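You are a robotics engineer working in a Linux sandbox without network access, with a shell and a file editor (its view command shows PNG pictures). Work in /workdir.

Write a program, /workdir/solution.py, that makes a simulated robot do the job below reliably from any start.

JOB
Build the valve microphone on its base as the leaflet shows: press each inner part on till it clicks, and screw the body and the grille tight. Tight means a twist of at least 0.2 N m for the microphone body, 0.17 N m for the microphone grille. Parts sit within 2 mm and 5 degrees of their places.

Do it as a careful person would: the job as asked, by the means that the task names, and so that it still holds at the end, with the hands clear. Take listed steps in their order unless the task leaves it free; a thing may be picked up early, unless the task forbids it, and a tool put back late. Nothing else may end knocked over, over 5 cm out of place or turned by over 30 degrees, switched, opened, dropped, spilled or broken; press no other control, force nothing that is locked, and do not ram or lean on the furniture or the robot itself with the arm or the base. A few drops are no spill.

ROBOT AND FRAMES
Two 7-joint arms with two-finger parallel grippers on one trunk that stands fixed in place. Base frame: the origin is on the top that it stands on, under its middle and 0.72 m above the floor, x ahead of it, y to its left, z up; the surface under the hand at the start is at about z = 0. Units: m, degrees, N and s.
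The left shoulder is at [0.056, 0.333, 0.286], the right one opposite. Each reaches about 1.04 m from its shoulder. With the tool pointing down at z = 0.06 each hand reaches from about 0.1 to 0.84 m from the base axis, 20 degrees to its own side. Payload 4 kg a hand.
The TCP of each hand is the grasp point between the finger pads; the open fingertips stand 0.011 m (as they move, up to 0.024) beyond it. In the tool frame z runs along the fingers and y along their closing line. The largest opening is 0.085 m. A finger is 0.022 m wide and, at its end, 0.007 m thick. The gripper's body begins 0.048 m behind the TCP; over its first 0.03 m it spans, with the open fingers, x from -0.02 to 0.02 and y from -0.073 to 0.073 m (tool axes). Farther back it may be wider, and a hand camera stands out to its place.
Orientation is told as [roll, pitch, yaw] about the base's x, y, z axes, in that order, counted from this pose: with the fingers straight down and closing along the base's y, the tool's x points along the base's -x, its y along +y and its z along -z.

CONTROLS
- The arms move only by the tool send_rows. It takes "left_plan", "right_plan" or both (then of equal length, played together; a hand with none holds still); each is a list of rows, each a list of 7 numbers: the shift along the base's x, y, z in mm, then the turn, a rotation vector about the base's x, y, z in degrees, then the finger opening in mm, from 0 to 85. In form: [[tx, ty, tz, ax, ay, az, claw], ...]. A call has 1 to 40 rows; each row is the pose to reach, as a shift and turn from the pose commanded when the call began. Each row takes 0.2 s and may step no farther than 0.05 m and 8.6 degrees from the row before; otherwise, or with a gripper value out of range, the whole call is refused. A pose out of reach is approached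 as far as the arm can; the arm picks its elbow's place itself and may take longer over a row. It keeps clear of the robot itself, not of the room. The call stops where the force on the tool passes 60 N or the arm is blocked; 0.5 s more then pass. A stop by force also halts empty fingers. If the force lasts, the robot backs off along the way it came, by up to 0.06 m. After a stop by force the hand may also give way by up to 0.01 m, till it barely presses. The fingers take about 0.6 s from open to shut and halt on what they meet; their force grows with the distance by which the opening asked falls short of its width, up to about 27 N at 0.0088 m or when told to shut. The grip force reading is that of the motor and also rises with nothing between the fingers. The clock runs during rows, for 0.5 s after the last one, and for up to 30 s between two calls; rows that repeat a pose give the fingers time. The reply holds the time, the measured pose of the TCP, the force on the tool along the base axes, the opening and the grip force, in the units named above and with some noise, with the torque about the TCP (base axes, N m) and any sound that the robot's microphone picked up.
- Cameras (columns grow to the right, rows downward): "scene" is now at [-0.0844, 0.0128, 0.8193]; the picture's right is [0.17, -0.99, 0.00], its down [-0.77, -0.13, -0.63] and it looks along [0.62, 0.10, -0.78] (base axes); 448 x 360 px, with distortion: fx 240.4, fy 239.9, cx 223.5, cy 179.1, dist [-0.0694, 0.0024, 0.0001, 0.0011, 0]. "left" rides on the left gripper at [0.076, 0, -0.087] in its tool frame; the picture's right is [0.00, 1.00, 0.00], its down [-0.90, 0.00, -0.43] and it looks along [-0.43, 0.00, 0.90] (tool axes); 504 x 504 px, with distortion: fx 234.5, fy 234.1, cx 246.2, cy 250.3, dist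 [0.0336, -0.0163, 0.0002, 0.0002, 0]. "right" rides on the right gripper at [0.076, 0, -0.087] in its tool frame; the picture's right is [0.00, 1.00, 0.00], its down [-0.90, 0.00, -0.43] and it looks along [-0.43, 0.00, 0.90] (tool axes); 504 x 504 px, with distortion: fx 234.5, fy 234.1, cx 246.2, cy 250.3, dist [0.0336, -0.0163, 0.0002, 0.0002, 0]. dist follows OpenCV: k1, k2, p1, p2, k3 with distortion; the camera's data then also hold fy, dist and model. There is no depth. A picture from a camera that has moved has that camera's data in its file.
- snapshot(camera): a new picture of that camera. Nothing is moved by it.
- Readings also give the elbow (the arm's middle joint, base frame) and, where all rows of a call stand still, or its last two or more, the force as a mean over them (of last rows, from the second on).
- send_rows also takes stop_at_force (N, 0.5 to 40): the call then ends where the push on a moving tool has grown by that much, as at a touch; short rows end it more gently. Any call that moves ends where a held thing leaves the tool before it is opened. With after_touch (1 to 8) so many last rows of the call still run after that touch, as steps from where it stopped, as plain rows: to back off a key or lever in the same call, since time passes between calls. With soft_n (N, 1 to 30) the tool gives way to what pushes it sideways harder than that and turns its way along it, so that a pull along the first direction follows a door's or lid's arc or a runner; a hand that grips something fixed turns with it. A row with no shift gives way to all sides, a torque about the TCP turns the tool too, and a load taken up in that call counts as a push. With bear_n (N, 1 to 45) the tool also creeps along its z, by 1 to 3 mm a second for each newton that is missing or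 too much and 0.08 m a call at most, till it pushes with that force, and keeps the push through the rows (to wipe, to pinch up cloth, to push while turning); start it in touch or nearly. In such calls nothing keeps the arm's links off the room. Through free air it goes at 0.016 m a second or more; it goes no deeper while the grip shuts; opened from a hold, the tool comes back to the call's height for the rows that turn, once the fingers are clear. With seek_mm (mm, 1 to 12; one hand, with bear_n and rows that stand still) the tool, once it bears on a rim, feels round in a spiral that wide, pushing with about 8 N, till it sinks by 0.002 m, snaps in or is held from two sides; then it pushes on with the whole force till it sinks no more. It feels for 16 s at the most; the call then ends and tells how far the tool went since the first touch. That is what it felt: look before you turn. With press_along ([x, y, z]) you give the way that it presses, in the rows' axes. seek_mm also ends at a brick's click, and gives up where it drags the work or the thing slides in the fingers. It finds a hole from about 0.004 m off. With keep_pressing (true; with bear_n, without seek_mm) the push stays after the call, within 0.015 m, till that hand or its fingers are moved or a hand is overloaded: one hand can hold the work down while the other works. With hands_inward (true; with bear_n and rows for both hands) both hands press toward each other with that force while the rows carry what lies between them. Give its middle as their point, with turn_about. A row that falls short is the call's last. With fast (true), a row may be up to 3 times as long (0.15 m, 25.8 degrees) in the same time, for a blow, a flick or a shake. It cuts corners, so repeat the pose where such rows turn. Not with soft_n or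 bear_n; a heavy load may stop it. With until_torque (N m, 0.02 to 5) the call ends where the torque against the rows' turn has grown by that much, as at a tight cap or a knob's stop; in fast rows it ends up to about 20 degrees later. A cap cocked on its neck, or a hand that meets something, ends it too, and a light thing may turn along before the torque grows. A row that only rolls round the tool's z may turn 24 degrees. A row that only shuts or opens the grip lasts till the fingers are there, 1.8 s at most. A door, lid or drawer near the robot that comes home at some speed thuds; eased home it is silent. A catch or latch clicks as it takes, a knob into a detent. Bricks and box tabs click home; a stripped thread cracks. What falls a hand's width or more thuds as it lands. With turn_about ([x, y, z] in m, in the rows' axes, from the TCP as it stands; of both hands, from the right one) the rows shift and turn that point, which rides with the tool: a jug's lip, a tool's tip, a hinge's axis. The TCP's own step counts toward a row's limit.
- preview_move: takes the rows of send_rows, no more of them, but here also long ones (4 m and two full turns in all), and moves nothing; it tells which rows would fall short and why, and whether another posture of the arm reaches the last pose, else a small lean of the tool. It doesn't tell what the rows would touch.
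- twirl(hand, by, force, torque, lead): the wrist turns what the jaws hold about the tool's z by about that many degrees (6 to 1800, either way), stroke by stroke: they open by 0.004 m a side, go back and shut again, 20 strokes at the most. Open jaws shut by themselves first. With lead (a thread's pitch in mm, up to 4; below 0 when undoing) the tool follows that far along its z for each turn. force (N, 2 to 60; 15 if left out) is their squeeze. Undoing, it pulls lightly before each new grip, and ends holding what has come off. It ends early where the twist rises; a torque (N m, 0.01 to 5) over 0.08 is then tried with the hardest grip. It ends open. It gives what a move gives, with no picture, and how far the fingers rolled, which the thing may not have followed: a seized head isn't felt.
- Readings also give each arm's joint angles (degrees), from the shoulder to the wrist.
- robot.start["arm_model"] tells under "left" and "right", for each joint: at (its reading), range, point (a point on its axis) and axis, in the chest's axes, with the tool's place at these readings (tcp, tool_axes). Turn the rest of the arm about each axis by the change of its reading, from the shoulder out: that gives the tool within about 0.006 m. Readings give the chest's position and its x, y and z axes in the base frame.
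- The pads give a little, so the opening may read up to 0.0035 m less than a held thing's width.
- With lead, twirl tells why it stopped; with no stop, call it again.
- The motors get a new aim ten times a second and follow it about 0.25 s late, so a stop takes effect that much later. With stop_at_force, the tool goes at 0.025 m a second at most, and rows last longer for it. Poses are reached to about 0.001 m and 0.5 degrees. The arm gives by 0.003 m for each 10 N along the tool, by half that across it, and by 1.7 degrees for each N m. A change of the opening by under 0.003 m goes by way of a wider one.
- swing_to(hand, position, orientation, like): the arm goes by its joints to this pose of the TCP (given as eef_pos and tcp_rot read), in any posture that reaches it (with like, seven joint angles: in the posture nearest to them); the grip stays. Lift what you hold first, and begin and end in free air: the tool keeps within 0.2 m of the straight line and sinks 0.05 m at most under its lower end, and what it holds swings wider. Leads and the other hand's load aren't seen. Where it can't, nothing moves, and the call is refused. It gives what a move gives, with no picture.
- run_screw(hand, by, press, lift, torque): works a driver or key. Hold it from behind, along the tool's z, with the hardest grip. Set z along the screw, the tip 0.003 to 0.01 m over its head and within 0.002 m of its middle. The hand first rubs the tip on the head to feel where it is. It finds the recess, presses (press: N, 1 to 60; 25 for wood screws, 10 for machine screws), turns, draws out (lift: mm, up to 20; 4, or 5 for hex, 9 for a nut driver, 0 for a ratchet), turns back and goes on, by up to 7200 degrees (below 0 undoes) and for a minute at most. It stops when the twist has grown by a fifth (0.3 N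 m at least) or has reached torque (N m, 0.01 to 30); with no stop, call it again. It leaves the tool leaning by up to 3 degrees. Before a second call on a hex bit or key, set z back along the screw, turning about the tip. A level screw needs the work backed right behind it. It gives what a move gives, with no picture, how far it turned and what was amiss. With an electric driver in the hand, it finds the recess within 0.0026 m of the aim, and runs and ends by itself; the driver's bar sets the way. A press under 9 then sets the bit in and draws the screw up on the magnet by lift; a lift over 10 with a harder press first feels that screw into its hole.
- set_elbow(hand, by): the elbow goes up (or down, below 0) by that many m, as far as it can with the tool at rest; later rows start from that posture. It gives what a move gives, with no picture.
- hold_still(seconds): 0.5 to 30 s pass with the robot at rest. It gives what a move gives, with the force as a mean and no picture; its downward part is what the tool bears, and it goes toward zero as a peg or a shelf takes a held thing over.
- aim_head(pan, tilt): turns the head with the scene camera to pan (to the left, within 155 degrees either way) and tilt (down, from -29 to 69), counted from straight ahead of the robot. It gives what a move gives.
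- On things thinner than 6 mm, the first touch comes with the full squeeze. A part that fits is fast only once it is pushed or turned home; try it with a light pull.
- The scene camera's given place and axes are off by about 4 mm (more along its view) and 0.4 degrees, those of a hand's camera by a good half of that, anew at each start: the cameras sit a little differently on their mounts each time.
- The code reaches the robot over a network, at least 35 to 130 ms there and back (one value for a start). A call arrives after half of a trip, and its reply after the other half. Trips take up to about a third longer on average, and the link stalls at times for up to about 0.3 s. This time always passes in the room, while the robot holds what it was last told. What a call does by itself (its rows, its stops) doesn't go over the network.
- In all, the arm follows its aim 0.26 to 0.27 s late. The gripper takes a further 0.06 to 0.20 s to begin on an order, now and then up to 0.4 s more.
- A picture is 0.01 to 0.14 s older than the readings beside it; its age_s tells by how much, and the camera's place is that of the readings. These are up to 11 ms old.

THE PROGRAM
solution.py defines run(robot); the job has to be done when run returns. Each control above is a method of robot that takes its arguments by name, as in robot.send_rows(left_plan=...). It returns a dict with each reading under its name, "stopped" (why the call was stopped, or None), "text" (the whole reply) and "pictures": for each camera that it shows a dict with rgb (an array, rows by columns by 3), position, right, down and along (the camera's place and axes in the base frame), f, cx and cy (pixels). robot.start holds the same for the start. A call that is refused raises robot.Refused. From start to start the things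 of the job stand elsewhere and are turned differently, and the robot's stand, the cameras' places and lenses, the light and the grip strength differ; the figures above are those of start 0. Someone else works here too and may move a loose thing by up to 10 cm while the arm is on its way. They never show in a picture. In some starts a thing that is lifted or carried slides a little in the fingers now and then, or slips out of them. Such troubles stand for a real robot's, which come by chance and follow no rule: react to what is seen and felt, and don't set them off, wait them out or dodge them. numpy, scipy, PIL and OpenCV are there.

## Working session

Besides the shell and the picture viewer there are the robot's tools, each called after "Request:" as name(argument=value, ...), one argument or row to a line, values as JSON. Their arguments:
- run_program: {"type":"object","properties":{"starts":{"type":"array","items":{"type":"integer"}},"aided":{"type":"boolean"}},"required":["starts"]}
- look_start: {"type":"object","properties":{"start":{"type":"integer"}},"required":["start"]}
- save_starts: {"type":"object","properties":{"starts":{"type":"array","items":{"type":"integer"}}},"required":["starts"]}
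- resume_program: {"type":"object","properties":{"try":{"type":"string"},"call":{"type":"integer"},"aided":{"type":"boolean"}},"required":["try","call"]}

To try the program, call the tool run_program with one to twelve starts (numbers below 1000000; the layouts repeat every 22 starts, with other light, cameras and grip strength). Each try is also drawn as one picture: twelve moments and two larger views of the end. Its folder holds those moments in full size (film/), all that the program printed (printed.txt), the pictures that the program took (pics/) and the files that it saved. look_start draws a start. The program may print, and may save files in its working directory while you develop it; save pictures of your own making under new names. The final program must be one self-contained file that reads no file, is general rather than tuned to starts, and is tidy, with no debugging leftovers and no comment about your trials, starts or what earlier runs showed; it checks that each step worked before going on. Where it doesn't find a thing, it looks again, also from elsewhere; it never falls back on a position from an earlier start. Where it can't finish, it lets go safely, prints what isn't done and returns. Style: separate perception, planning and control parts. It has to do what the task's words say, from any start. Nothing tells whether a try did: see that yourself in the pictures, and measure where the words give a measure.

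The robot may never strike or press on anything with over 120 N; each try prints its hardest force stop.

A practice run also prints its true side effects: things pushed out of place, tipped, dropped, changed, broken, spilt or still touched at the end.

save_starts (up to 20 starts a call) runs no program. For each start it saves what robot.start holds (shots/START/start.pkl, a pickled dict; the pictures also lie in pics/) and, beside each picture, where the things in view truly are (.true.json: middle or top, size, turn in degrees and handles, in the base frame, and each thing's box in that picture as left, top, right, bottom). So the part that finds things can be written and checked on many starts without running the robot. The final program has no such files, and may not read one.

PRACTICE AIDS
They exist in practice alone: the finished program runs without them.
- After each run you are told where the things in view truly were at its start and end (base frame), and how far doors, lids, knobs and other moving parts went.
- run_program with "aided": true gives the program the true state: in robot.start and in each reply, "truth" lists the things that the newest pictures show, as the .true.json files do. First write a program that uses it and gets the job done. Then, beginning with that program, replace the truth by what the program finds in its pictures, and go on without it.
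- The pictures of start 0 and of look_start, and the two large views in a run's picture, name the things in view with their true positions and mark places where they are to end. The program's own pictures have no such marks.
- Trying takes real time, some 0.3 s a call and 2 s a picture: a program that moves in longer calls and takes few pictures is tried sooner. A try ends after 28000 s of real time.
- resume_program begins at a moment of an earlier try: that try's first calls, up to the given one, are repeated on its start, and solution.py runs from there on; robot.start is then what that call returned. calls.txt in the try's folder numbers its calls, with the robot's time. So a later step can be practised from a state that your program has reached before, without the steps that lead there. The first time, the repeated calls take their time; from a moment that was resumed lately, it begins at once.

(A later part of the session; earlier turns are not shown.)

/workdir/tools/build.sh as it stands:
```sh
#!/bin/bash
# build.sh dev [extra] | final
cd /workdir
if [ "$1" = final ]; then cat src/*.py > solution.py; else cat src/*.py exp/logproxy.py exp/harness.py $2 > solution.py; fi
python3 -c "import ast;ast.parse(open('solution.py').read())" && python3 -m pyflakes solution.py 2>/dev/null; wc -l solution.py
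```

```bash
cd /workdir && cat src/24_sight.py
```

```text
# =====================================================================================
# Perception: keeping track of things
# =====================================================================================

GONE, LIKELY, FOUND, SURE = 0.27, 0.52, 0.62, 0.85      # match scores
SEARCH_RANGE = 0.58         # farther than this, the small parts may be overlooked


@dataclass(eq=False)
class Hint:
    """A place where one view seems to show a missing part."""
    match: Match
    view: View


def rod_solids(rods):
    return [(np.linspace(start, end, 6)[:, None] + 1.1 * radius * unit(CUBE)).reshape(-1, 3)
            for start, end, radius in rods]


class Sight:
    """Keeps the world up to date from the pictures that it is given."""

    def __init__(self, world):
        self.world = world
        self.mounts = {side: standing(np.zeros(3)) for side in SIDES}
        self.mat_colours = {camera: [] for camera in (*SIDES, "scene")}
        self.recent = deque(maxlen=8)       # the latest views from the hands
        self.hints, self.refuted = [], []
        self.doubtful = {}                  # the parts that were found with a poor match -> that match
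        self.last_seen = None               # where the part that was lost last had been
        self.cells = self.unsearched = None

    # ---- pictures

    @staticmethod
    def _axes(picture):
        return np.stack([unit(picture[name]) for name in ("right", "down", "along")], axis=1)

    def head_view(self, picture):
        pose = Pose(np.array(picture["position"], float), self._axes(picture))
        return View(picture, "scene", pose, rod_solids(robot_rods(SIDES)), self.mat_colours["scene"])

    def hand_view(self, picture, side, tcp, opening):
        axes = self._axes(picture)
        tool = Pose(tcp, axes @ CAMERA_AXES.T)
        pose = Pose(tcp + tool.R @ CAMERA_AT, axes) @ self.mounts[side]
        covers = [tool.to_world(solid) for solid in gripper_solids(opening)]
        self.recent.append(View(picture, side, pose, covers, self.mat_colours[side]))
        return self.recent[-1]

    # ---- the room and the cameras

    def read_room(self, views):
        """Finds the table, the leaflet and the base in views from the head; True if all are there."""
        table = find_table(views)
        if table is None:
            return False
        leaflet, share = match_leaflet(views, table)
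        if share < 0.8:
            return False
        self.world.table, self.world.leaflet = table, leaflet
        self.cells = table_points(table) + 0.02 * UP
        self.search_anew()
        return any(self.find_base(view) for view in views[::-1])

    def find_base(self, view):
        match = match_base(view, self.world.table, self.world.leaflet)
        if match is not None:
            self.world.places[BASE] = match.pose
        return match is not None

    def calibrate(self, views, places):
        """Learns how a hand's camera sits from its views of the base; False if they do not agree."""
        correction, base, misfit = fit_mount(views, [base_from_size(*pair) for pair in zip(views, places)])
        if misfit > 0.001:
            return False
        side = views[0].side
        self.mounts[side] = self.mounts[side] @ correction
        self.world.places[BASE] = standing(base)
        for view in self.recent:
            if view.side == side:
                view.camera.pose = view.camera.pose @ correction
        return True

    def _near_base(self, point, margin=0.0):
        return length((point - self.world.places[BASE].p)[:2]) < BASE.radius + margin

    def best_match(self, part, middle, views, reach, good_enough=np.inf):
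        """The best match near a point: an upright one, unless the part clearly leans or lies."""
        floors = (BASE_PLATE, 0.0) if self._near_base(middle) else (0.0, BOARD_TOP)
        upright = match_upright(part, middle, views, reach, floors)
        if upright.score >= good_enough:
            return upright
        turned = match_any_way(part, middle, views, reach, floors)
        return turned if turned.pose.tilt > 5 and turned.score > upright.score else upright

    # ---- parts whose place is known

    def lose(self, part, place):
        """Gives up a part's pose: it has to be searched for again, beginning at this place."""
        self.world.places.pop(part, None)
        if part is BASE:
            self.world.front = None
        if part in self.doubtful:
            self.refuted.append(self.doubtful.pop(part))
        self.last_seen = place
        self.unsearched[:] = True

    def shows(self, view, part, pose):
        """Whether nothing keeps a view from showing a part in this pose."""
        middle, eye = part.middle(pose), view.camera.pose.p
        others = Obstacles(self.world, view.side, without=(part, *self.doubtful))
        return (length(eye - middle) < SEARCH_RANGE and view.at(view.open, part.hull(pose)).mean() > 0.9
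                and others.in_sight(eye, middle, 0.5 * part.radius))

    def _gone(self, view):
        """The loose parts near a view that it does not show in their places."""
        return [part for part, pose in self.world.places.items()
                if part is not BASE and length(view.sight(pose.p)) < 0.42 and self.shows(view, part, pose)
                and refine(part, pose, [view], 0.003, rounds=4).scores[0] < GONE]

    def check(self, view):
        """Whether a view shows all the loose parts near it in their places. Others are searched for."""
        if self._gone(view):
            self.search(view)
            return False
        return True

    def locate(self, part, views):
        """Finds out exactly how a part stands, leans or lies; False if it is not there."""
        match = self.best_match(part, part.middle(self.world.places[part]), views, 0.005)
        return self._settle(part, match, views[-1], match.score > FOUND and match.scores.min() > 0.4)

    def follow(self, part, view):
        """Shifts a part's place to where one view shows it; False if it is not there."""
        known = self.world.places[part]
        near, far = (refine(part, pose, [view], 0.0008, spin=2)
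                     for pose in (known, refine(part, known, [view], 0.003, spin=4).pose))
        match = far if far.score > near.score + 0.1 else near
        return self._settle(part, match, view, match.scores[0] > (0.55 if part is BASE else 0.38))

    def _settle(self, part, match, view, good):
        if good:
            self.world.places[part] = match.pose
            self.doubtful.pop(part, None)
        else:
            self.lose(part, match.pose.p)
            self.search(view)
        return good

    # ---- missing parts

    def search_anew(self):
        self.unsearched, self.refuted = np.ones(len(self.cells), bool), []

    def search(self, view, aimed_at=None):
        """Looks for the missing parts in a view, which may be aimed at a hint.

        A part is found once two views agree on it.
        """
        for part in self._gone(view):
            self.lose(part, self.world.places[part].p)
        if BASE in self.world.missing and not self.find_base(view):
            return
        for hint in sorted(self.hints, key=lambda hint: -hint.match.score):
            match = hint.match
            fresh = angle_between(view.sight(match.middle), hint.view.sight(match.middle)) > 25
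            if hint in self.hints and (hint is aimed_at or fresh and self.shows(view, match.part, match.pose)):
                self._try_hint(hint, view)
        hidden = view.camera.silhouette(self._known_solids(view.side))
        for part in TELLTALES:
            if part in self.world.missing:
                self._gather_hints(part, view, hidden)
        self.unsearched &= ~(view.at(view.open & ~hidden, self.cells) & (length(view.sight(self.cells)) < SEARCH_RANGE))

    def refute(self, hint):
        if hint in self.hints:
            self.hints.remove(hint)
            self.refuted.append(hint.match)

    def _known_solids(self, side):
        world = self.world
        parts = [part.hull(pose) for part, pose in world.places.items() if part not in (BASE, *self.doubtful)]
        stack = Part("stack", 0.03, world.stack_top).hull(world.places[BASE])
        card = [(solid[:, None] + 0.015 * CUBE).reshape(-1, 3) for solid in leaflet_solids(world.leaflet)]
        return parts + [stack] + card + rod_solids(robot_rods([OTHER[side]]))

    def _gather_hints(self, part, view, hidden):
        sure = [hint.match for hint in self.hints if hint.match.score > SURE]
        if any(match.part is part for match in sure):
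            return
        tried = [match.middle for match in [hint.match for hint in self.hints] + self.refuted if match.part is part]
        hidden = hidden | view.camera.silhouette([match.part.hull(match.pose) for match in sure])
        for place in likely_places(part, view, self.world.table, hidden)[:4]:
            if length(view.sight(place)) > SEARCH_RANGE + 0.1:
                continue
            new = all(length((place - middle)[:2]) > 0.02 for middle in tried)
            match = self.best_match(part, place, [view], 0.006 + part.height / 10, good_enough=0.75 if new else -np.inf)
            apart = match.stands_free(view) or self._near_base(match.middle, part.radius)
            if match.score > SURE or new and apart and match.score > LIKELY:
                self.hints.append(Hint(match, view))
            if match.score > SURE:
                return

    def _try_hint(self, hint, view):
        part = hint.match.part
        match = self.best_match(part, hint.match.middle, [view, hint.view], 0.006, good_enough=SURE)
        rivals = [other for other in self.doubtful.values() if other.overlaps(match)]
        room = Obstacles(self.world, view.side, without=(BASE, *self.doubtful)).distance(match.middle)
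        if match.score < max([FOUND] + [r.score for r in rivals]) or match.scores.min() < 0.48 or room < 0.003:
            return self.refute(hint)
        for rival in rivals:
            self.lose(rival.part, None)
        self.world.places[part] = match.pose
        if match.score < SURE:
            self.doubtful[part] = match
        self.hints = [other for other in self.hints if other.match.part is not part
                      and not (other.match.overlaps(match) and other.match.score < match.score)]

    def find_in_seat(self, part, view):
        """Whether a view shows a part that has fallen into its seat on the stack."""
        poses = [standing(self.world.places[BASE].p + z * UP) for z in np.linspace(part.seat, part.entry, 5)]
        match = max((refine(part, pose, [view], 0.0008) for pose in poses), key=lambda match: match.scores[0])
        if match.scores[0] > LIKELY:
            self.world.places[part] = match.pose
        return part in self.world.places

    def least_searched(self):
        """The point on the table at which a look is most likely to turn up a missing part; None if none is."""
        cells = self.cells[self.unsearched]
        cells = cells[Obstacles(self.world, SIDES[0]).distance(cells) > 0.005]
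        if not len(cells):
            return None
        centre, spread = (self.world.places[BASE].p, 0.3) if self.last_seen is None else (self.last_seen, 0.08)
        nearness = np.exp(-(length(cells[:, None] - cells) / 0.15) ** 2)
        best = cells[np.argmax(nearness @ np.exp(-length(cells - centre) / spread))]
        self.unsearched &= length(self.cells - best) > 0.06
        return best

    # ---- free room

    def seen_free(self, points):
        """Whether a recent view has shown the mat, a board or the base's plate right through these points."""
        flat = points.reshape(-1, 3)
        free = np.zeros(len(flat), bool)
        for view in self.recent:
            labels = view.at(view.labels, flat)
            for material, height in (("mat", -1.0), ("wood", BOARD_TOP), ("slate", BASE_PLATE)):
                free |= (labels == MATERIALS.index(material)) & (flat[:, 2] > height)
        return (free & (depth_within(self.world.table, flat) > 0)).reshape(points.shape[:-1])
```

```bash
cd /workdir && cat src/50_job.py
```

```text
# =====================================================================================
# Control: the job
# =====================================================================================

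HEAD_POSES = ((0, 59), (30, 52), (-30, 52), (0, 40), (70, 62), (-70, 62))       # pan, tilt
ATTEMPTS = 6
SEARCH_VIEWS = 40


class Job:
    def __init__(self, robot):
        self.rig, self.world = Rig(robot), World()
        self.arms = {side: Arm(self.rig, side) for side in SIDES}
        self.sight = Sight(self.world)
        self.planner = Planner(self.world, lambda: {side: arm.posture for side, arm in self.arms.items()},
                               self.sight.seen_free)
        self.failed_grasps = []     # (side, the tool's axes) that did not work on the present part

    # ---- getting about

    def go(self, arm, posture):
        """Parks the other arm and brings this one to a posture."""
        other = self.arms[OTHER[arm.side]]
        if effort(other.posture, PARK) > 0.3:
            self.travel(other, PARK)
        self.travel(arm, posture)

    def travel(self, arm, posture):
        goal = forward(arm.side, posture)[2]
        for _ in range(3):
            path = self.planner.path(arm.side, arm.posture, posture, arm.balls(), arm.part)
            if path is None:
                raise NoWay(f"the {arm.side} arm has no free way")
            arm.travel(path)
            if length(arm.pose.p - goal.p) < 0.008 and length(rotation_vector(arm.pose.R @ goal.R.T)) < 3:
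                return
        raise NoWay(f"the {arm.side} arm falls short of its goal")

    def clear_view(self):
        """Lifts both hands above the leaflet's height and swings them out to the sides."""
        for arm in self.arms.values():
            arm.move_to(arm.pose.shifted(max(0.40 - arm.pose.p[2], 0.0) * UP))
        for arm in self.arms.values():
            halfway = np.r_[(arm.posture[0] + PARK[0]) / 2, PARK[1:]]
            if not (arm.swing(PARK) or arm.swing(halfway) and arm.swing(PARK)):
                raise NoWay(f"the {arm.side} arm can't swing aside")

    # ---- looking

    def view(self, arm):
        """A new view from a hand."""
        if arm.part is not None:
            self.world.places[arm.part] = arm.load_pose
        return self.sight.hand_view(self.rig.picture(arm.side), arm.side, arm.pose.p, arm.opening)

    def view_of(self, point, size, **wishes):
        """Takes a hand to where its camera sees a point; gives its view, or None if no hand gets there."""
        for side, posture in itertools.islice(self.planner.views(point, size, **wishes), 0, 25, 6):
            arm = self.arms[side]
            if arm.part is None:
                arm.claw = WIDE_OPEN
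            try:
                self.go(arm, posture)
            except NoWay:
                continue
            return self.view(arm)
        return None

    def view_of_base(self, size=BASE.size, distance=0.28, **wishes):
        return self.view_of(self.world.places[BASE].p + BASE_PLATE * UP, size, targets=(BASE,),
                            distance=distance, **wishes)

    def survey(self):
        """Finds the table, the leaflet and the base from the head, and calibrates the hands' cameras."""
        self.clear_view()
        views = []
        for pan, tilt in HEAD_POSES:
            self.rig.call("aim_head", pan=pan, tilt=tilt)
            views.append(self.sight.head_view(self.rig.picture("scene")))
            if self.sight.read_room(views):
                break
        else:
            raise Mishap("the table with the leaflet and the base is not to be seen")
        for side in sorted(SIDES, key=lambda side: -length(SHOULDER[side] - self.world.places[BASE].p)):
            if not any(self.calibrate(side, slant) for slant in (18, 30, 8)):
                raise Mishap(f"the {side} camera could not be calibrated on the base")

    def calibrate(self, side, slant):
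        views, places = [], []
        for roll in (-85, 0, 85):
            view = self.view_of_base(sides=(side,), slant=slant, roll=roll)
            if view is None or not self.sight.find_base(view):
                return False
            views.append(view)
            places.append(self.world.places[BASE])
        if not self.sight.calibrate(views, places):
            return False
        for view in views:
            self.sight.search(view)
        return True

    def find(self, wanted, slant=25):
        """Looks over the table till these parts are found; False if no place is left to look at."""
        for _ in range(SEARCH_VIEWS):
            if not any(part in self.world.missing for part in wanted):
                break
            hint = max(self.sight.hints, key=lambda hint: hint.match.score, default=None)
            if hint is not None:
                point = hint.match.middle
                view = self.view_of(point, hint.match.part.size, targets=tuple(self.sight.doubtful),
                                    seen_from=[hint.view.sight(point)], slant=35, distance=0.28)
            else:
                point = self.sight.least_searched()
                if point is None:
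                    break
                view = self.view_of(point, 0.03, slant=slant, distance=0.42)
            if view is not None:
                self.sight.search(view, hint)
            self.sight.refute(hint)
        return not any(part in self.world.missing for part in wanted)

    def insist_on(self, part):
        """Finds a part, going over the table a second time from other directions if need be."""
        if not self.find([part]):
            self.sight.search_anew()
            if not self.find([part], slant=50):
                raise Hopeless(f"the {part.name} is not to be found")

    def examine(self, part):
        """Looks at a part from two sides, or three if it leans; False if it is not where it was."""
        views = []
        for slant in (42, 42, 20):
            middle = part.middle(self.world.places[part])
            view = self.view_of(middle, part.size, targets=(part,), slant=slant,
                                seen_from=[view.sight(middle) for view in views])
            if view is None:
                raise Mishap(f"no hand can look at the {part.name}")
            views.append(view)
            if not self.sight.check(view) or len(views) > 1 and not self.sight.locate(part, views):
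                return False
            if len(views) > 1 and self.world.places[part].tilt < 4:
                break
        return True

    def measure(self, part, arm):
        """Brings a part's place up to date from where the hand is; False if anything has gone."""
        view = self.view(arm)
        return self.sight.check(view) and self.sight.follow(part, view)

    def measure_base(self, view):
        """Brings the base's place up to date; False if that took more than this view."""
        if view is not None and self.sight.follow(BASE, view):
            return True
        self.insist_on(BASE)
        return False

    def badge_seen_from(self, outward):
        view = self.view_of_base(0.035, 0.23, slant=60, outward=outward)
        return badge_bearing(view, self.world.places[BASE]) if self.measure_base(view) else None

    def find_front(self, part):
        """If the part has to face the base's front, looks round the base for its badge, and then straight at it."""
        if part.round or self.world.front is not None:
            return
        for outward in (180, 270, 90, 0, 225, 135, 315, 45):
            rough = self.badge_seen_from(outward)
            if rough is not None:
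                fine = self.badge_seen_from(rough)
                self.world.front = rough if fine is None else fine
                return

    # ---- taking and setting down

    def take(self, part, grasp):
        """Grips a part and lifts it. False if a last look shows it elsewhere than planned."""
        arm, planned = self.arms[grasp.side], grasp.origin
        arm.claw = grasp.opening
        self.go(arm, inverse(arm.side, (planned @ grasp.hold).backed(APPROACH))[0])
        if not self.measure(part, arm) or length(self.world.places[part].p - planned.p) > 0.004:
            return False
        pose = self.world.places[part]
        tool = pose @ grasp.hold
        clearing = grasp.clearing(part)
        arm.move_to(tool.backed(clearing + 0.008), 0.025)
        if not self.measure(part, arm) or length(self.world.places[part].p - pose.p) > 0.003:
            arm.move_to(tool.backed(APPROACH))
            return False
        for back in (clearing / 2, 0.0):
            if arm.feel_to(tool.backed(back), 0.004):
                arm.move_to(tool.backed(APPROACH))
                raise Mishap(f"the fingers met something on their way to the {part.name}")
        if not arm.grip(part, grasp):
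            arm.release(grasp.opening)
            arm.move_to(tool.backed(APPROACH))
            raise Mishap(f"the fingers did not close on the {part.name}")
        miss = arm.pose.to_local(tool.p) * [1.0, 0.0, 1.0]
        grasp.hold = grasp.hold.shifted(-grasp.hold.R @ miss)
        arm.move_to(arm.pose.shifted(LIFT * UP), 0.012)
        return True

    def set_down(self, arm, stand):
        """Sets the held part on the table and draws the hand back. If it is tilted, it may topple."""
        part, grasp = arm.part, arm.grasp
        tool = stand @ grasp.hold
        self.go(arm, inverse(arm.side, tool.shifted(LIFT * UP))[0])
        arm.move_to(tool.shifted(0.014 * UP))
        if not arm.feel_to(tool.shifted(-0.008 * UP), 0.0015, 2.0):
            arm.move_to(tool.shifted(LIFT * UP))
            raise Mishap(f"the {part.name} did not touch the table")
        arm.release(grasp.opening)
        self.world.places[part] = stand
        arm.move_to(arm.pose.backed(APPROACH), 0.02)
        if stand.tilt > 4:
            self.sight.lose(part, stand.p)

    def make_room(self, part):
        """Moves the nearest of the loose parts that may keep the hands from this one."""
        places = self.world.places
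        gaps = {other: other.gap(places[other], part.middle(places[part])) for other in self.world.loose
                if other in places and other is not part}
        neighbour = min(gaps, key=gaps.get, default=None)
        if neighbour is None or gaps[neighbour] > 0.08:
            raise Mishap(f"no hand can take the {part.name}")
        if self.examine(neighbour):
            grasp = self.planner.grasp_to_move(neighbour)
            if grasp is None:
                raise Mishap(f"no hand can take the {part.name} or move the {neighbour.name} away from it")
            if self.take(neighbour, grasp):
                self.set_down(self.arms[grasp.side], grasp.spot)

    def fetch(self, part):
        """Gives the arm that holds the part ready for mounting."""
        self.find_front(part)
        for _ in range(8):
            self.find(self.world.missing)
            self.insist_on(part)
            if not self.examine(part):
                continue
            grasp = self.planner.grasp(part, self.failed_grasps)
            if grasp is None:
                self.make_room(part)
                continue
            self.failed_grasps.append((grasp.side, (grasp.origin @ grasp.hold).R))
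            taken = self.take(part, grasp)
            self.failed_grasps.pop()
            if taken and grasp.spot is None:
                return self.arms[grasp.side]
            if taken:
                self.set_down(self.arms[grasp.side], grasp.spot)
        raise Mishap(f"the {part.name} could not be taken ready for mounting")

    def fetch_from_seat(self, part):
        """Gives the arm that has lifted a part out of its seat; None if it has not fallen in there."""
        middle = part.middle(standing(self.world.places[BASE].p + part.seat * UP))
        view = self.view_of(middle, part.size, targets=(BASE,))
        if view is None or not self.sight.find_in_seat(part, view):
            return None
        grasp = self.planner.grasp_in_seat(part)
        if not self.take(part, grasp):
            return None
        self.lift_off(self.arms[grasp.side])
        return self.arms[grasp.side]

    # ---- mounting

    def over_stack(self, arm, part, hold, height):
        """Brings a hold over the base, the part's bottom at this height; gives the tool's pose for height 0."""
        seat, _ = self.planner.seat(arm.side, part, hold)
        if seat is None:
            raise Mishap(f"the {arm.side} hand can't reach the base")
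        tool = Pose(self.world.places[BASE].p, seat.R) @ hold
        self.go(arm, inverse(arm.side, tool.shifted(height * UP))[0])
        return tool

    def hover(self, arm):
        """Holds the part over the stack; gives the tool's pose for the part's bottom at height 0."""
        for _ in range(4):
            self.find_front(arm.part)
            if arm.grasp.slanted:       # a slanted hand does not see the base from over the stack
                if not self.measure_base(self.view_of_base(sides=(arm.side,), slant=18)):
                    continue
                return self.over_stack(arm, arm.part, arm.grasp.hold, self.world.stack_top + HOVER)
            before = self.world.places[BASE].p
            tool = self.over_stack(arm, arm.part, arm.grasp.hold, self.world.stack_top + HOVER)
            if self.measure_base(self.view(arm)) and length(self.world.places[BASE].p - before) < 0.008:
                return tool.shifted(self.world.places[BASE].p - before)
        raise Mishap("the base is not where it was seen")

    def lower(self, arm, tool):
        """Lowers the held part along the base's axis till it touches."""
        part = arm.part
        bottom = arm.grasp.hold.inverse().p
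        start, near = self.world.stack_top + HOVER, part.entry + 0.011
        heights = np.linspace(start, near, 2 + int((start - near) / 0.035))[1:]
        for height in (*heights, part.entry + 0.007, part.entry + 0.003, part.seat - 0.006):
            step = 0.005 if height >= near else 0.002
            if arm.feel_to(tool.shifted(height * UP), step, point=bottom):
                return

    def lift_off(self, arm):
        """Lifts the held part straight up till it is over the stack."""
        arm.move_to(arm.pose.shifted(max(self.world.stack_top + HOVER - arm.load_pose.p[2], 0.0) * UP), 0.01)

    def press(self, arm, tool):
        """Presses the held part on; True once it has clicked."""
        since = len(self.rig.sounds)
        for spiral in (4, 7):
            self.lower(arm, tool)
            if not self.rig.heard("snap", since):
                arm.stay(6, bear_n=18, seek_mm=spiral, press_along=[0.0, 0.0, -1.0])
            if self.rig.heard("snap", since):
                return True
            self.lift_off(arm)
            tool = self.hover(arm)
        return False

    def screw(self, arm, tool):
        """Screws the held part on; True once it has taken its twist."""
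        part = arm.part
        self.lower(arm, tool)
        arm.stay(3, bear_n=6)
        arm.part = None
        del self.world.places[part]
        for by in (180, 720, 720, 720, 720):
            reply = self.rig.call("twirl", hand=arm.side, by=by, force=20, torque=part.torque,
                                  lead=THREAD_PITCH * 1000)
            arm.claw = arm.opening
            if "rose to the torque" in reply["text"]:
                return True
            base = self.world.places[BASE]
            match = refine(BASE, base, [self.view(arm)], 0.002)
            if match.score > 0.55:
                self.world.places[BASE] = base = match.pose
            centred = Pose(base.p + arm.pose.p[2] * UP, frame_along(-UP, arm.pose.R[:, 1]))
            if length(centred.p - arm.pose.p) > 0.0008:
                arm.move_to(arm.steered(centred, np.zeros(3)))
        return False

    def feel_top(self, arm, part):
        """The height of the stack's top, felt with the fingertips."""
        opening = 0.034 if part is BODY else 0.0
        over = Pose(self.world.places[BASE].p + (part.top + finger_reach(opening)) * UP,
                    frame_along(-UP, arm.pose.R[:, 1]))
        arm.set_opening(opening)
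        arm.move_to(over.shifted(0.015 * UP))
        arm.feel_to(over.shifted(-0.005 * UP))
        height = arm.pose.p[2] - finger_reach(opening)
        arm.move_to(over.shifted(0.03 * UP))
        return height

    def mount(self, arm):
        """Presses or screws the held part on, lets go and checks that it sits at its height."""
        part, tool = arm.part, self.hover(arm)
        done = self.screw(arm, tool) if part.torque else self.press(arm, tool)
        if not done and not part.torque:
            raise Mishap(f"the {part.name} did not click")
        arm.release(arm.grasp.width + 0.016)
        self.world.places.pop(part, None)
        self.world.mounted.append(part)
        arm.move_to(arm.pose.shifted((part.top + 0.045 - arm.pose.p[2]) * UP), 0.02)
        if arm.grasp.slanted:
            self.over_stack(arm, part, top_hold(part), part.top)
        excess = self.feel_top(arm, part) - part.top
        if not done or abs(excess) > 0.002:
            self.world.mounted.remove(part)
            raise Hopeless(f"the {part.name} is not home: its top is {excess * 1000:.1f} mm off")

    def put_away(self, arm):
        """Sets the part that an arm holds on a bare spot of the table, or else back where it was."""
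        spots = self.planner.free_spots(arm.part, (arm.side,))
        stands = itertools.islice(self.planner.standing_places(arm.part, arm.grasp, spots), 0, 12, 3)
        for stand in (*stands, arm.grasp.origin):
            try:
                return self.set_down(arm, stand)
            except NoWay:
                continue
        raise Hopeless(f"there is no place to set the {arm.part.name} down")

    def install(self, part):
        self.failed_grasps, slipped = [], False
        for _ in range(ATTEMPTS):
            try:
                for arm in self.arms.values():
                    if arm.part is not None:
                        self.put_away(arm)
                arm = self.fetch_from_seat(part) if slipped and part.round and part in self.world.missing else None
                return self.mount(arm or self.fetch(part))
            except Mishap as mishap:
                print(f"Trying again: {mishap}.")
                slipped = isinstance(mishap, Dropped)
                if slipped:
                    self.sight.lose(mishap.part, mishap.place)
        raise Hopeless(f"the {part.name} could not be mounted")

    def finish(self):
        """Sets down whatever is still held and takes the hands away."""
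        for arm in self.arms.values():
            try:
                if arm.part is not None:
                    self.put_away(arm)
                self.travel(arm, PARK)
            except (Mishap, Hopeless) as trouble:
                print(f"While clearing up: {trouble}.")


def run(robot):
    cv2.setNumThreads(1)
    job = Job(robot)
    try:
        job.survey()
        for part in job.world.loose:
            job.install(part)
    except Exception as trouble:        # whatever it is, the hands still have to let go safely
        print(f"Giving up: {trouble}.")
    job.finish()
    left = ", ".join(part.name for part in job.world.loose)
    print(f"Not mounted: {left}." if left else "The microphone is built.")
```

```bash
cd /workdir && tools/build.sh final && cmp solution.py dev/final_024.py && echo identical; ls runs | tail -12; ls runs/025_start208 | head; cat dev/replay.py; cat dev/smoke.py; cat exp/harness.py
```

```text
2221 solution.py
identical
024_start205
024_start206
024_start207
024_start208
024_start209
024_start210
025_start208
025_start211
025_start212
025_start213
025_start214
025_start215
calls.txt
film
film.png
log.txt
pics
printed.txt
shots.pkl
solution.py
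exec(open('/workdir/dev/lib.py').read())
def first_after(run,text):
    L=open(run+'/log.txt').read().split('\n'); i=[k for k,l in enumerate(L) if text in l][0]
    return int([l for l in L[i:] if l[:1].isdigit()][0].split()[0])+1
def setup(run,first,missing,mounted=()):
    S=shots(run); sight=Sight(World()); w=sight.world
    views=[]
    for s in S:
        if s['camera']=='scene':
            views.append(sight.head_view(pic(s)))
            if sight.read_room(views): break
    sight.mounts=run_mounts(run); T={**LAYOUTS[int(run.split('start')[1])%22],**[s for s in S if s['call']>=first][0]['all_truth']}
    w.mounted=list(mounted); w.places[BASE]=standing(np.array(T[BASE.name]['centre'])*[1,1,0])
    for p in w.loose:
        if p not in missing and p.name in T: w.places[p]=true_pose(p,T[p.name])
    return sight,[s for s in S if s['call']>=first and s['camera']!='scene'],S[-1]['all_truth']
def hv(sight,s): return sight.hand_view(pic(s),s['camera'],np.array(s['readings'][s['camera']+'_eef_pos']),s['readings'][s['camera']+'_opening'])
def report(part,pose,T): t=T[part.name]; return 'err %s tilt %.0f/%d'%(np.round((part.middle(pose)-t['centre'])*1000,1),pose.tilt,t['tilt'])
# kinematic mock: checks that the built solution gets through its first calls
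import os,sys,pickle,numpy as np,tempfile
os.environ['OPENBLAS_NUM_THREADS']='1'
src=open('/workdir/solution.py').read(); G={}; exec(compile(src,'solution.py','exec'),G)
sys.path.insert(0,'/workdir/tools'); os.chdir('/workdir'); from data import *
S=shots('runs/025_start211'); P=[pic(s) for s in S[:8]]; start=pickle.load(open('shots/1/start.pkl','rb')); os.chdir(tempfile.mkdtemp())
from scipy.spatial.transform import Rotation as Ro
class R:
    class Refused(Exception): pass
    def __init__(s): s.start=start; s.r=dict(start,text='',stopped=None); s.n=0
    def send_rows(s,**k):
        side='left' if 'left_plan' in k else 'right'; row=k[side+'_plan'][-1]; r=s.r=dict(s.r)
        r[side+'_eef_pos']=list(np.array(r[side+'_eef_pos'])+np.array(row[:3])/1000); r[side+'_opening']=row[6]/1000
        r[side+'_tcp_rot']=list((Ro.from_rotvec(row[3:6],degrees=True)*Ro.from_euler('xyz',r[side+'_tcp_rot'],degrees=True)).as_euler('xyz',degrees=True)); return r
    def swing_to(s,hand,position,orientation,like):
        s.n+=1
        if s.n%4==0: raise s.Refused('mock')
        r=s.r=dict(s.r); r[hand+'_eef_pos']=position; r[hand+'_tcp_rot']=orientation; r[hand+'_joint angles']=like; return r
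    def aim_head(s,**k): return s.r
    def snapshot(s,camera): return dict(pictures={camera:P[0] if camera=='scene' else P[1]})
G['run'](R())
if os.path.exists('log.txt'): print(''.join(l[:150].rstrip()+'\n' for l in open('log.txt').readlines()[-8:]))
ALL = (BASE,) + ORDER
def _short(part): return part.name.split()[-1]
def _instrument(job, robot):
    say = robot.say
    def err(part, pose):
        t = robot.T.get(part.name)
        if t is None: return 'p=%s tilt %.0f' % (np.round(part.middle(pose), 4).tolist(), pose.tilt)
        return 'err=%s tilt %.0f/%d' % (np.round((part.middle(pose) - t['centre']) * 1000, 1).tolist(), pose.tilt, t['tilt'])
    def wrap_(obj, name, before=None, after=None):
        f = getattr(obj, name)
        def g(*a, **k):
            if before: before(*a, **k)
            t0 = _time.process_time(); r = f(*a, **k)
            if after: after(r, _time.process_time() - t0, *a, **k)
            return r
        setattr(obj, name, g)
    s, w = job.sight, job.world
    def tag(t): robot.tag = t
    wrap_(job, 'install', lambda part: say('======', part.name, robot.T.get(part.name)))
    wrap_(job, 'calibrate', lambda side, slant: tag('look microphone base'), lambda r, t, side, slant: say('calibrated', side, r, np.round(s.mounts[side].p * 1000, 1).tolist(), np.round(rotation_vector(s.mounts[side].R), 2).tolist(), err(BASE, w.places[BASE])))
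    wrap_(job, 'find', lambda *a, **k: tag('search'))
    wrap_(job, 'examine', lambda part: tag('look ' + part.name))
    wrap_(job, 'measure', lambda part, arm: tag('pre ' + part.name))
    wrap_(job, 'hover', lambda arm: tag('base'))
    wrap_(job, 'badge_seen_from', lambda o: tag('badge'), lambda r, t, o: say('badge from', round(o), r, 'true', robot.T.get(BASE.name) and wrap(robot.T[BASE.name]['yaw'] - 90)))
    wrap_(job, 'survey', lambda: tag('scene'))
    wrap_(job, 'feel_top', None, lambda r, t, arm, part: say('TOP', _short(part), round((r - part.top) * 1000, 1)))
    wrap_(job, 'view', None, lambda r, t, arm: arm.part and say('held', _short(arm.part), err(arm.part, arm.load_pose)))
    wrap_(job.planner, 'grasp', None, lambda g, t, part, *a: say('grasp', g and (g.side, round(float(g.cost), 1), float(g.width), round(float(g.opening), 3), 'slant %.0f' % angle_between(g.hold.axis, -UP), g.spot and np.round(g.spot.p, 2).tolist(), g.tilt), '%.1fs' % t))
    wrap_(s, '_settle', lambda part, m, v, good: say('settle', _short(part), good, np.round(m.scores, 2).tolist(), err(part, m.pose)))
    wrap_(s, 'lose', lambda part, p: say('LOSE', _short(part), robot.T.get(part.name)))
    wrap_(s, '_gone', None, lambda r, t, v: r and say('GONE', [(_short(p), err(p, w.places[p])) for p in r]))
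    wrap_(s, '_try_hint', None, lambda r, t, h, v: say('  hint', _short(h.match.part), round(h.match.score, 2), 'FOUND ' + err(h.match.part, w.places[h.match.part]) + ('?' if h.match.part in s.doubtful else '') if h.match.part in w.places else 'refuted ' + err(h.match.part, h.match.pose)))
    wrap_(s, 'search', None, lambda r, t, v, *a: say('searched %.1fs' % t, 'missing', [_short(p) for p in w.missing], 'hints', [(_short(h.match.part), round(h.match.score, 2)) for h in s.hints], 'unsearched', int(s.unsearched.sum())))
_Job, _run = Job, run
def run(robot):
    global Job, print
    robot = Proxy(robot); import builtins
    def print(*a):
        robot.say('PRINT', *a); builtins.print(*a)
        if a[0].startswith('Giving up'): robot.say(_tb.format_exc())
    def Job(r):
        job = _Job(r); _instrument(job, robot); _tweak(job); return job
    try: _run(robot)
    except BaseException as e:
        robot.say(_tb.format_exc()); builtins.print('CRASH', repr(e))
    robot.close()
def _tweak(job): pass
```

```bash
cd /workdir && cat src/35_plan.py
```

```text
# =====================================================================================
# Planning: paths, views and grasps
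# =====================================================================================

JOINT_EFFORT = np.array([0.30, 0.28, 0.0, 0.20, 0.14, 0.16, 0.14]) / 5      # seconds a degree
TRAVEL_MARGIN = 0.025
APPROACH = 0.08         # the straight last stretch to a grasp
LIFT = 0.03             # the straight first stretch with a load, and the last one before setting it down
HOVER = 0.024           # a held part's height over the stack while the hand looks at the base


def effort(q0, q1):
    return length((q1 - q0) * JOINT_EFFORT)


def comfortable(side, tool):
    """Joint angles for tool pose(s), and whether they keep well away from the joints' limits."""
    q, ok = inverse(side, tool)
    return q, ok & (q[..., 3] > 14) & (q[..., 3] < 138) & (np.abs(q[..., 4]) < 80) & (np.abs(q[..., 6]) < 140)


def cheapest_chain(nodes, way_is_free):
    """A chain of postures from nodes[0] to nodes[1], by A* that checks a way only when it needs it."""
    to_goal, parents = effort(nodes, nodes[1]), {}
    queue, checks = [(0.0, 0.0, 0, 0)], 0
    while queue and checks < 2500:
        _, cost, node, parent = heapq.heappop(queue)
        if node in parents:
            continue
        checks += 1
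        if node and not way_is_free(nodes[parent], nodes[node]):
            continue
        parents[node] = parent
        if node == 1:
            chain = [1]
            while chain[-1]:
                chain.append(parents[chain[-1]])
            return list(nodes[chain[::-1]])
        for i, total in enumerate(cost + 0.4 + effort(nodes[node], nodes)):
            if i not in parents:
                heapq.heappush(queue, (total + 1.5 * to_goal[i], total, i, node))
    return None


def top_hold(part):
    """The tool's pose in the frame of a part that it holds from above."""
    return Pose((part.grip_tip + finger_reach(part.grip_width)) * UP, TOOL_DOWN)


def laid_down(part, holds, tilt):
    """The part touching the table under its middle, tilted the way that makes the tool that holds it steeper."""
    R = turn(np.cross(holds.axis, -UP), tilt)
    bottom = -R[..., 2] * part.height / 2
    return Pose(bottom - lowest(part, Pose(bottom, R))[..., None] * UP, R)


@dataclass
class Grasp:
    side: str
    origin: Pose            # where the part is taken from
    hold: Pose              # the tool in the part's frame
    width: float
    opening: float
    cost: float
    tilt: float = 0.0       # the least tilt at which the part can be set down from this grasp
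    spot: Pose = None       # where to set it down, if it can't be mounted from this grasp

    @property
    def slanted(self):
        return self.hold.tilt < 175

    def clearing(self, part):
        """How far the tool has to be drawn back for the fingertips to be past the part."""
        return min(finger_reach(self.width) - load_balls(part, self.hold)[:, 2].min() + 0.004, APPROACH)


class Planner:
    def __init__(self, world, postures, seen_free):
        """postures() gives both arms' joint angles; seen_free(points) where pictures showed room."""
        self.world, self.postures, self.seen_free = world, postures, seen_free

    def travel_height(self, held=None):
        """The height above which nothing loose can be in the way, wherever it stands."""
        heights = [0.05] + [part.height for part in self.world.loose if part is not held]
        if held is not None or BASE in self.world.missing:
            heights.append(self.world.stack_top - 0.01)
        return max(heights) + 0.022

    def start_cost(self, side, q):
        """The effort to bring an arm to postures q, with that of parking the other one."""
        now = self.postures()
        return effort(now[side], q) + effort(now[OTHER[side]], PARK)

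    # ---- paths

    def path(self, side, start, goal, balls, held=None):
        """Postures from start to goal with free, straight ways between them; None if there are none."""
        obstacles = Obstacles(self.world, side, without=(held,))
        ends = np.array([start, goal])
        end_tools = forward(side, ends)[2]
        end_gaps, end_lows = obstacles.clearance(side, ends, balls)
        height = self.travel_height(held)

        def free(q, margin):
            gap, low = obstacles.clearance(side, q, balls)
            away = forward(side, q)[2].p[:, None] - end_tools.p
            need_gap = np.min(end_gaps - 0.004 + 0.2 * length(away), axis=1)
            need_low = np.min(end_lows - 0.004 + 0.7 * length(away[..., :2]), axis=1)
            return (gap >= np.minimum(need_gap, margin)) & (low >= np.minimum(need_low, height))

        def way_is_free(a, b, margin):
            return free(np.linspace(a, b, 6 + int(effort(a, b) * 12)), margin).all()

        if way_is_free(start, goal, TRAVEL_MARGIN):
            return [start, goal]
        vias = self._vias(side, ends, end_tools)
        for margin, direction in itertools.product((TRAVEL_MARGIN, TRAVEL_MARGIN / 2), (1, -1)):
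            nodes = np.concatenate([ends[::direction], vias[free(vias, margin)]])
            chain = cheapest_chain(nodes, lambda a, b: way_is_free(a, b, margin))
            if chain is not None:
                return chain[::direction]
        return None

    @staticmethod
    def _vias(side, ends, end_tools):
        """Postures to pass through: all over the table, and over, behind and around both ends."""
        azimuth, radius, z = grid(range(-120, 121, 15), (0.3, 0.44, 0.58, 0.72), (0.2, 0.29, 0.38, 0.46))
        points = SHOULDER[side] * [1, 1, 0] + radius[:, None] * heading(azimuth) + z[:, None] * UP
        spread, ok = inverse(side, leaning_tool(side, points, np.interp(radius, (0.5, 0.72), (0, 30))))
        spread[:, 6] = ends[:, 6].mean()
        vias = [spread[ok]]
        up, back = grid((0.0, 0.04, 0.08, 0.14, 0.22), (0.0, 0.05, 0.12))
        scatter = np.random.default_rng(0).normal(0.0, [20, 8, 0, 8, 12, 20, 55], (70, 7))
        for tool in (end_tools[0], end_tools[1]):
            near = tool.p + up[:, None] * UP - back[:, None] * tool.axis
            q = inverse(side, Pose(near, np.repeat(tool.R[None], len(near), axis=0)))[0]
            q = np.clip(q, JOINT_LOW + 2, JOINT_HIGH - 2)
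            around = q[np.arange(len(scatter)) % len(q)] + scatter
            vias += [q[1:], around[comfortable(side, forward(side, around)[2])[1]]]
        return np.concatenate(vias)

    # ---- views

    def views(self, point, size, sides=SIDES, targets=(), seen_from=(), slant=42.0, distance=0.21,
              roll=None, outward=None):
        """(side, posture) from which a hand camera sees a ball of some size, the best ones first.

        The line of sight is to have this slant and length, to differ from the directions seen_from,
        and to meet nothing but the targets.
        The hand's roll and the camera's bearing from the point (outward) may be wished for, too.
        """
        leans, rolls, right, down, distances = grid(
            (-25, 0, 20, 40, 60), (-130, -85, -40, 0, 40, 85, 130), (-0.55, 0.0, 0.55),
            (-0.55, -0.3, -0.1), (0.21, 0.25, 0.30, 0.38, 0.46))
        rays = unit(np.stack([right, down, np.ones_like(down)], axis=-1)) @ CAMERA_AXES.T
        in_frame = np.arctan(np.maximum(np.abs(right), np.abs(down))) + np.arcsin(size / distances) < 0.74
        choices = []
        for side in sides:
            R = leaning_tool(side, point, leans).R @ turn_z(rolls)
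            sight = -(R @ rays[..., None])[..., 0]
            eye = point + distances[:, None] * sight
            q, ok = comfortable(side, Pose(eye - R @ CAMERA_AT, R))
            cost = (0.25 * self.start_cost(side, q) + 14 * np.abs(distances - distance) + np.abs(q[:, 4]) / 60
                    + 0.6 * np.hypot(right, down + 0.25) + np.abs(angle_between(sight, UP) - slant) / 12)
            if roll is not None:
                cost += np.abs(rolls - roll) / 12
            if outward is not None:
                cost += np.abs(wrap(bearing(sight) - outward)) / 15
            for direction in seen_from:
                cost += np.maximum(50 - angle_between(sight, direction), 0) / 6
            choices += [(cost[i], side, q[i], eye[i]) for i in np.flatnonzero(ok & in_frame)]
        choices.sort(key=lambda choice: choice[0])
        everything = {side: Obstacles(self.world, side) for side in sides}
        others = {side: Obstacles(self.world, side, without=targets) for side in sides}
        balls = hand_balls(WIDE_OPEN)
        for width in (min(size, 0.03), 0.003):
            for _, side, q, eye in choices[:1200]:
                if others[side].in_sight(eye, point, width):
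                    gap, low = everything[side].clearance(side, q[None], balls)
                    if gap[0] > 0.03 and low[0] > self.travel_height():
                        yield side, q

    # ---- grasps

    def seat(self, side, part, hold):
        """The part's pose on the base that suits this arm and hold best, and its cost; None if none does."""
        base = self.world.places[BASE].p
        obstacles = Obstacles(self.world, side, without=(BASE, part))
        balls = hand_balls(min(part.grip_width + 0.016, WIDE_OPEN))
        heights = np.linspace(part.seat, self.world.stack_top + HOVER + 0.02, 3)
        z, sweep = grid(heights, range(-60, 61, 20) if part.torque else 0)
        facing = not part.round and self.world.front is not None
        best, best_cost = None, np.inf
        for step in range(0, 360, 15):
            yaw = float(self.world.front - 90 + step if facing else step)
            q, ok = inverse(side, Pose(base + z[:, None] * UP, turn_z(yaw + sweep)) @ hold)
            if ok.all() and q[:, 3].min() > 14 and np.abs(q[:, 4]).max() < 80:
                gap = obstacles.clearance(side, q, balls)[0].min()
                cost = (np.abs(q[:, 6]).max() / 90 + np.abs(q[:, 4]).max() / 55 + 100 * max(0.035 - gap, 0.0)
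                        + 15 * (facing and step % 180 != 0))
                if gap > -0.004 and cost < best_cost:
                    best, best_cost = Pose(base + part.seat * UP, turn_z(yaw)), cost
        return best, best_cost

    def _builders(self, part):
        """The arms that can mount a part."""
        return [side for side in SIDES if self.seat(side, part, top_hold(part))[0] is not None]

    def grasp(self, part, avoid=()):
        """The best grasp of a loose part: one to mount it from, else one to move it."""
        pose, builders = self.world.places[part], self._builders(part)
        if not part.steady:
            grasp = self._grasp_to_mount(part, builders, self._holds_from_aside(part, pose, 0.0, part.seat), avoid)
            if grasp is not None:
                return grasp
        elif pose.tilt < 4:
            grasp = next(self._grasps(part, builders, self._holds_from_above(part), avoid), None)
            if grasp is not None and grasp.cost < 12:
                return grasp
        return self.grasp_to_move(part, avoid)

    def grasp_to_move(self, part, avoid=()):
        """The best grasp from which a part can be stood up, or else tipped over, on a bare spot."""
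        pose, spots = self.world.places[part], self.free_spots(part, self._builders(part))
        tipping = () if pose.tilt < 45 else (90.0,) if part.tall else (70.0, 90.0)
        for tilt in (0.0, *tipping):
            hopeless = set()
            for grasp in self._grasps(part, SIDES, self._holds_from_aside(part, pose, tilt), avoid):
                kind = (grasp.side, round(grasp.hold.p[2], 3), *np.round(grasp.hold.R[2], 2))
                if kind not in hopeless:
                    grasp.tilt = tilt
                    grasp.spot = next(self.standing_places(part, grasp, spots), None)
                    if grasp.spot is not None:
                        return grasp
                    hopeless.add(kind)
        return None

    def grasp_in_seat(self, part):
        """The grasp of a round part that sits on the stack."""
        side, hold = self._builders(part)[0], top_hold(part)
        hold = Pose(np.zeros(3), self.seat(side, part, hold)[0].R) @ hold
        return Grasp(side, self.world.places[part], hold, part.grip_width, part.grip_width + 0.02, 0.0)

    def _grasp_to_mount(self, part, sides, choices, avoid):
        """The grasp that is best for both taking the part and bringing it onto the base."""
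        best, best_cost, seat_costs = None, np.inf, {}
        for grasp in self._grasps(part, sides, choices, avoid):
            if grasp.cost >= best_cost:
                break
            kind = (grasp.side, *np.round(grasp.hold.R.ravel(), 2))
            if kind not in seat_costs:
                seat_costs[kind] = self.seat(grasp.side, part, grasp.hold)[1] + 4 * grasp.slanted
            if grasp.cost + seat_costs[kind] < best_cost:
                best, best_cost = grasp, grasp.cost + seat_costs[kind]
        return best

    @staticmethod
    def _holds_from_above(part):
        """Holds along the part's axis, their widths and their costs."""
        yaws = np.array(part.sections[0].yaws, float)
        holds = Pose(np.zeros(3), turn_z(yaws)) @ top_hold(part)
        return holds, np.full(len(yaws), part.grip_width), np.zeros(len(yaws))

    @classmethod
    def _holds_from_aside(cls, part, pose, tilt, support=0.0):
        """Holds from which the part can be set on a support at this tilt, their widths and their costs.

        Each one puts a point of the pads (across, depth) on the part's axis at some height.
        """
        up = pose.R[2]
        level = bearing(up) if part.round else 0.0
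        holds, widths, costs = cls._holds_from_above(part)
        found = [(holds.p, holds.R, widths, costs)] if pose.tilt < 90 and not tilt else []
        for section in part.sections:
            span = section.high - section.low
            heights = section.low + span * np.array([0.15, 0.35, 0.5, 0.65, 0.85] if span > 0.005 else [0.5])
            sign, lean, height, across, depth = grid((1, -1), (0, 15, 30, 45, 60, 70, 90), heights,
                                                     (-0.006, 0.0, 0.006), (0.003, 0.0045, 0.008, 0.013, 0.02))
            R, reach = turn_y(sign * (lean + tilt)) @ TOOL_DOWN, finger_reach(section.width)
            holds = Pose(height[:, None] * UP - (reach - depth)[:, None] * R[..., 2] - across[:, None] * R[..., 0], R)
            line = np.linspace(section.low, section.high, 40)
            x, _, z = np.moveaxis(holds.inverse().to_world(line[:, None] * UP), -1, 0)
            on_pad = (np.abs(x) < 0.0095) & (z < reach - 0.0015) & (z > reach - 0.035)
            contact = span * on_pad.mean(axis=1)
            middle = (on_pad @ line) / np.maximum(on_pad.sum(axis=1), 1)
            pad = np.stack(grid((-0.011, 0.011), 0.0, (reach, reach - 0.035)), axis=-1)
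            clear = support + hand_height(laid_down(part, holds, tilt) @ holds, section.width)
            cost = (1.0 + (lean / 45) ** 2 + 2.5 * np.maximum(1 - contact / 0.018, 0) + 40 * np.abs(across)
                    + 30 * np.abs(middle - part.height / 2) + 300 * np.maximum(0.004 - clear, 0) + 3 * (depth < 0.004))
            good = ((contact >= min(0.004, 0.9 * span)) & (clear >= 0.002) & (lean + tilt < 165)
                    & (holds.to_world(pad)[..., 2].min(axis=1) >= section.floor))
            yaw, index = grid(level + np.array(section.yaws), np.flatnonzero(good))
            index = index.astype(int)
            holds = Pose(np.zeros(3), turn_z(yaw)) @ holds[index]
            clear = hand_height(pose @ holds, section.width)
            cost = cost[index] + 12 * np.abs(holds.R[..., 1] @ up) + 300 * np.maximum(0.004 - clear, 0)
            keep = clear > 0.002
            found.append((holds.p[keep], holds.R[keep], np.full(keep.sum(), section.width), cost[keep]))
        p, R, widths, costs = (np.concatenate(column) for column in zip(*found))
        return Pose(p, R), widths, costs

    def _grasps(self, part, sides, choices, avoid):
        """Those of the choices (holds, widths, costs) that an arm can take, the best ones first."""
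        holds, widths, costs = choices
        tools = self.world.places[part] @ holds
        queue, postures = [], {}
        for side in sides:
            stations = [tools, tools.backed(0.03), tools.backed(APPROACH), tools.shifted(LIFT * UP)]
            q, ok = zip(*(comfortable(side, station) for station in stations))
            postures[side] = np.stack(q, axis=1)
            cost = (costs + 0.15 * self.start_cost(side, q[2]) + (q[0][:, 6] / 110) ** 2
                    + (q[0][:, 4] / 55) ** 2 + (angle_between(tools.axis, -UP) / 45) ** 2
                    + np.maximum(35 - q[0][:, 3], 0) / 15)
            for old_side, old_R in avoid:
                if old_side == side:
                    cost += 4 * (length(rotation_vector(tools.R @ old_R.T)) < 25)
            queue += [(cost[i], False, side, i, 0.0) for i in np.flatnonzero(np.all(ok, axis=0))]
        heapq.heapify(queue)
        while queue:
            cost, checked, side, i, opening = heapq.heappop(queue)
            if checked:
                yield Grasp(side, self.world.places[part], holds[i], widths[i], opening, cost)
                continue
            for room, extra in ((0.024, 0.0), (0.012, 1.0)):
                opening = min(widths[i] + room, WIDE_OPEN)
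                penalty = self._tightness(part, side, postures[side][i], tools[i], opening, widths[i])
                if penalty is not None:
                    heapq.heappush(queue, (cost + extra + penalty, True, side, i, opening))

    def _tightness(self, part, side, postures, tool, opening, width):
        """A cost for how narrowly the hand fits into a grasp; None if it does not fit."""
        balls = hand_balls(opening, width)
        gap, low = Obstacles(self.world, side, without=(part,)).clearance(side, postures, balls)
        points = tool.to_world(balls[:, :3])
        pads = balls[:, 3] < 0.01
        palm = part.gap(self.world.places[part], points[~pads]) - balls[~pads, 3]
        if gap.min() < 0.002 or low.min() < 0.0015 or palm.min() < -0.002:
            return None
        tips = tool.to_world(np.concatenate([hand_balls(w, width)[pads, :3] for w in (opening, width + 0.008)]))
        unseen = 1.0 - np.mean(self.seen_free(tips - 0.001 * UP))
        return 150 * max(0.02 - gap.min(), 0.0) + 8 * unseen

    def free_spots(self, part, builders):
        """Bare places on the table from which a part can be taken from above, the nearest first."""
        x, y = grid(np.arange(0.0, 0.8, 0.03), np.arange(-0.66, 0.67, 0.03))
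        spots = np.stack([x, y, np.zeros_like(x)], axis=-1)
        reach = np.array([length((spots - SHOULDER[side])[:, :2]) for side in builders]).reshape(-1, len(x))
        spots = spots[np.any((reach > 0.33) & (reach < 0.66), axis=0)]
        obstacles = Obstacles(self.world, SIDES[0], without=(part,))
        gap = np.min([obstacles.distance(spots + z * UP) for z in (0.01, 0.1, 0.2)], axis=0)
        around = np.concatenate([r * heading(np.arange(0.0, 360.0, 30.0)) for r in (0.01, 0.03, 0.05)])
        bare = self.seen_free(spots[:, None] + around + 0.002 * UP).mean(axis=1)
        here = self.world.places[part]
        cost = (length(spots - here.p) + 0.5 * length(spots - self.world.places.get(BASE, here).p)
                + 5 * np.maximum(0.11 - gap, 0.0) + 3 * (1 - bare))
        good = (gap > 0.05) & (bare > 0.9)
        return spots[good][np.argsort(cost[good])]

    def standing_places(self, part, grasp, spots):
        """Poses on the spots in which this grasp can set the part down."""
        obstacles = Obstacles(self.world, grasp.side, without=(part,))
        balls = hand_balls(grasp.opening, grasp.width)
        turned = Pose(np.zeros(3), turn_z(np.arange(0.0, 360.0, 15.0))) @ laid_down(part, grasp.hold, grasp.tilt)
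        for spot in spots[:150:2]:
            stands = turned.shifted(spot)
            tools = stands @ grasp.hold
            stations = [tools, tools.backed(0.03), tools.backed(APPROACH), tools.shifted(LIFT * UP)]
            q, ok = (np.stack(a, axis=1) for a in zip(*(comfortable(grasp.side, s) for s in stations)))
            strain = (q[:, 0, 6] / 110) ** 2 + (q[:, 0, 4] / 40) ** 2
            for i in sorted(np.flatnonzero(ok.all(axis=1) & (strain < 1.8)), key=strain.__getitem__)[:5]:
                gap, low = obstacles.clearance(grasp.side, q[i], balls)
                if low.min() < 0.0015:
                    return
                if gap.min() > TRAVEL_MARGIN:
                    yield stands[i]
                    break
```

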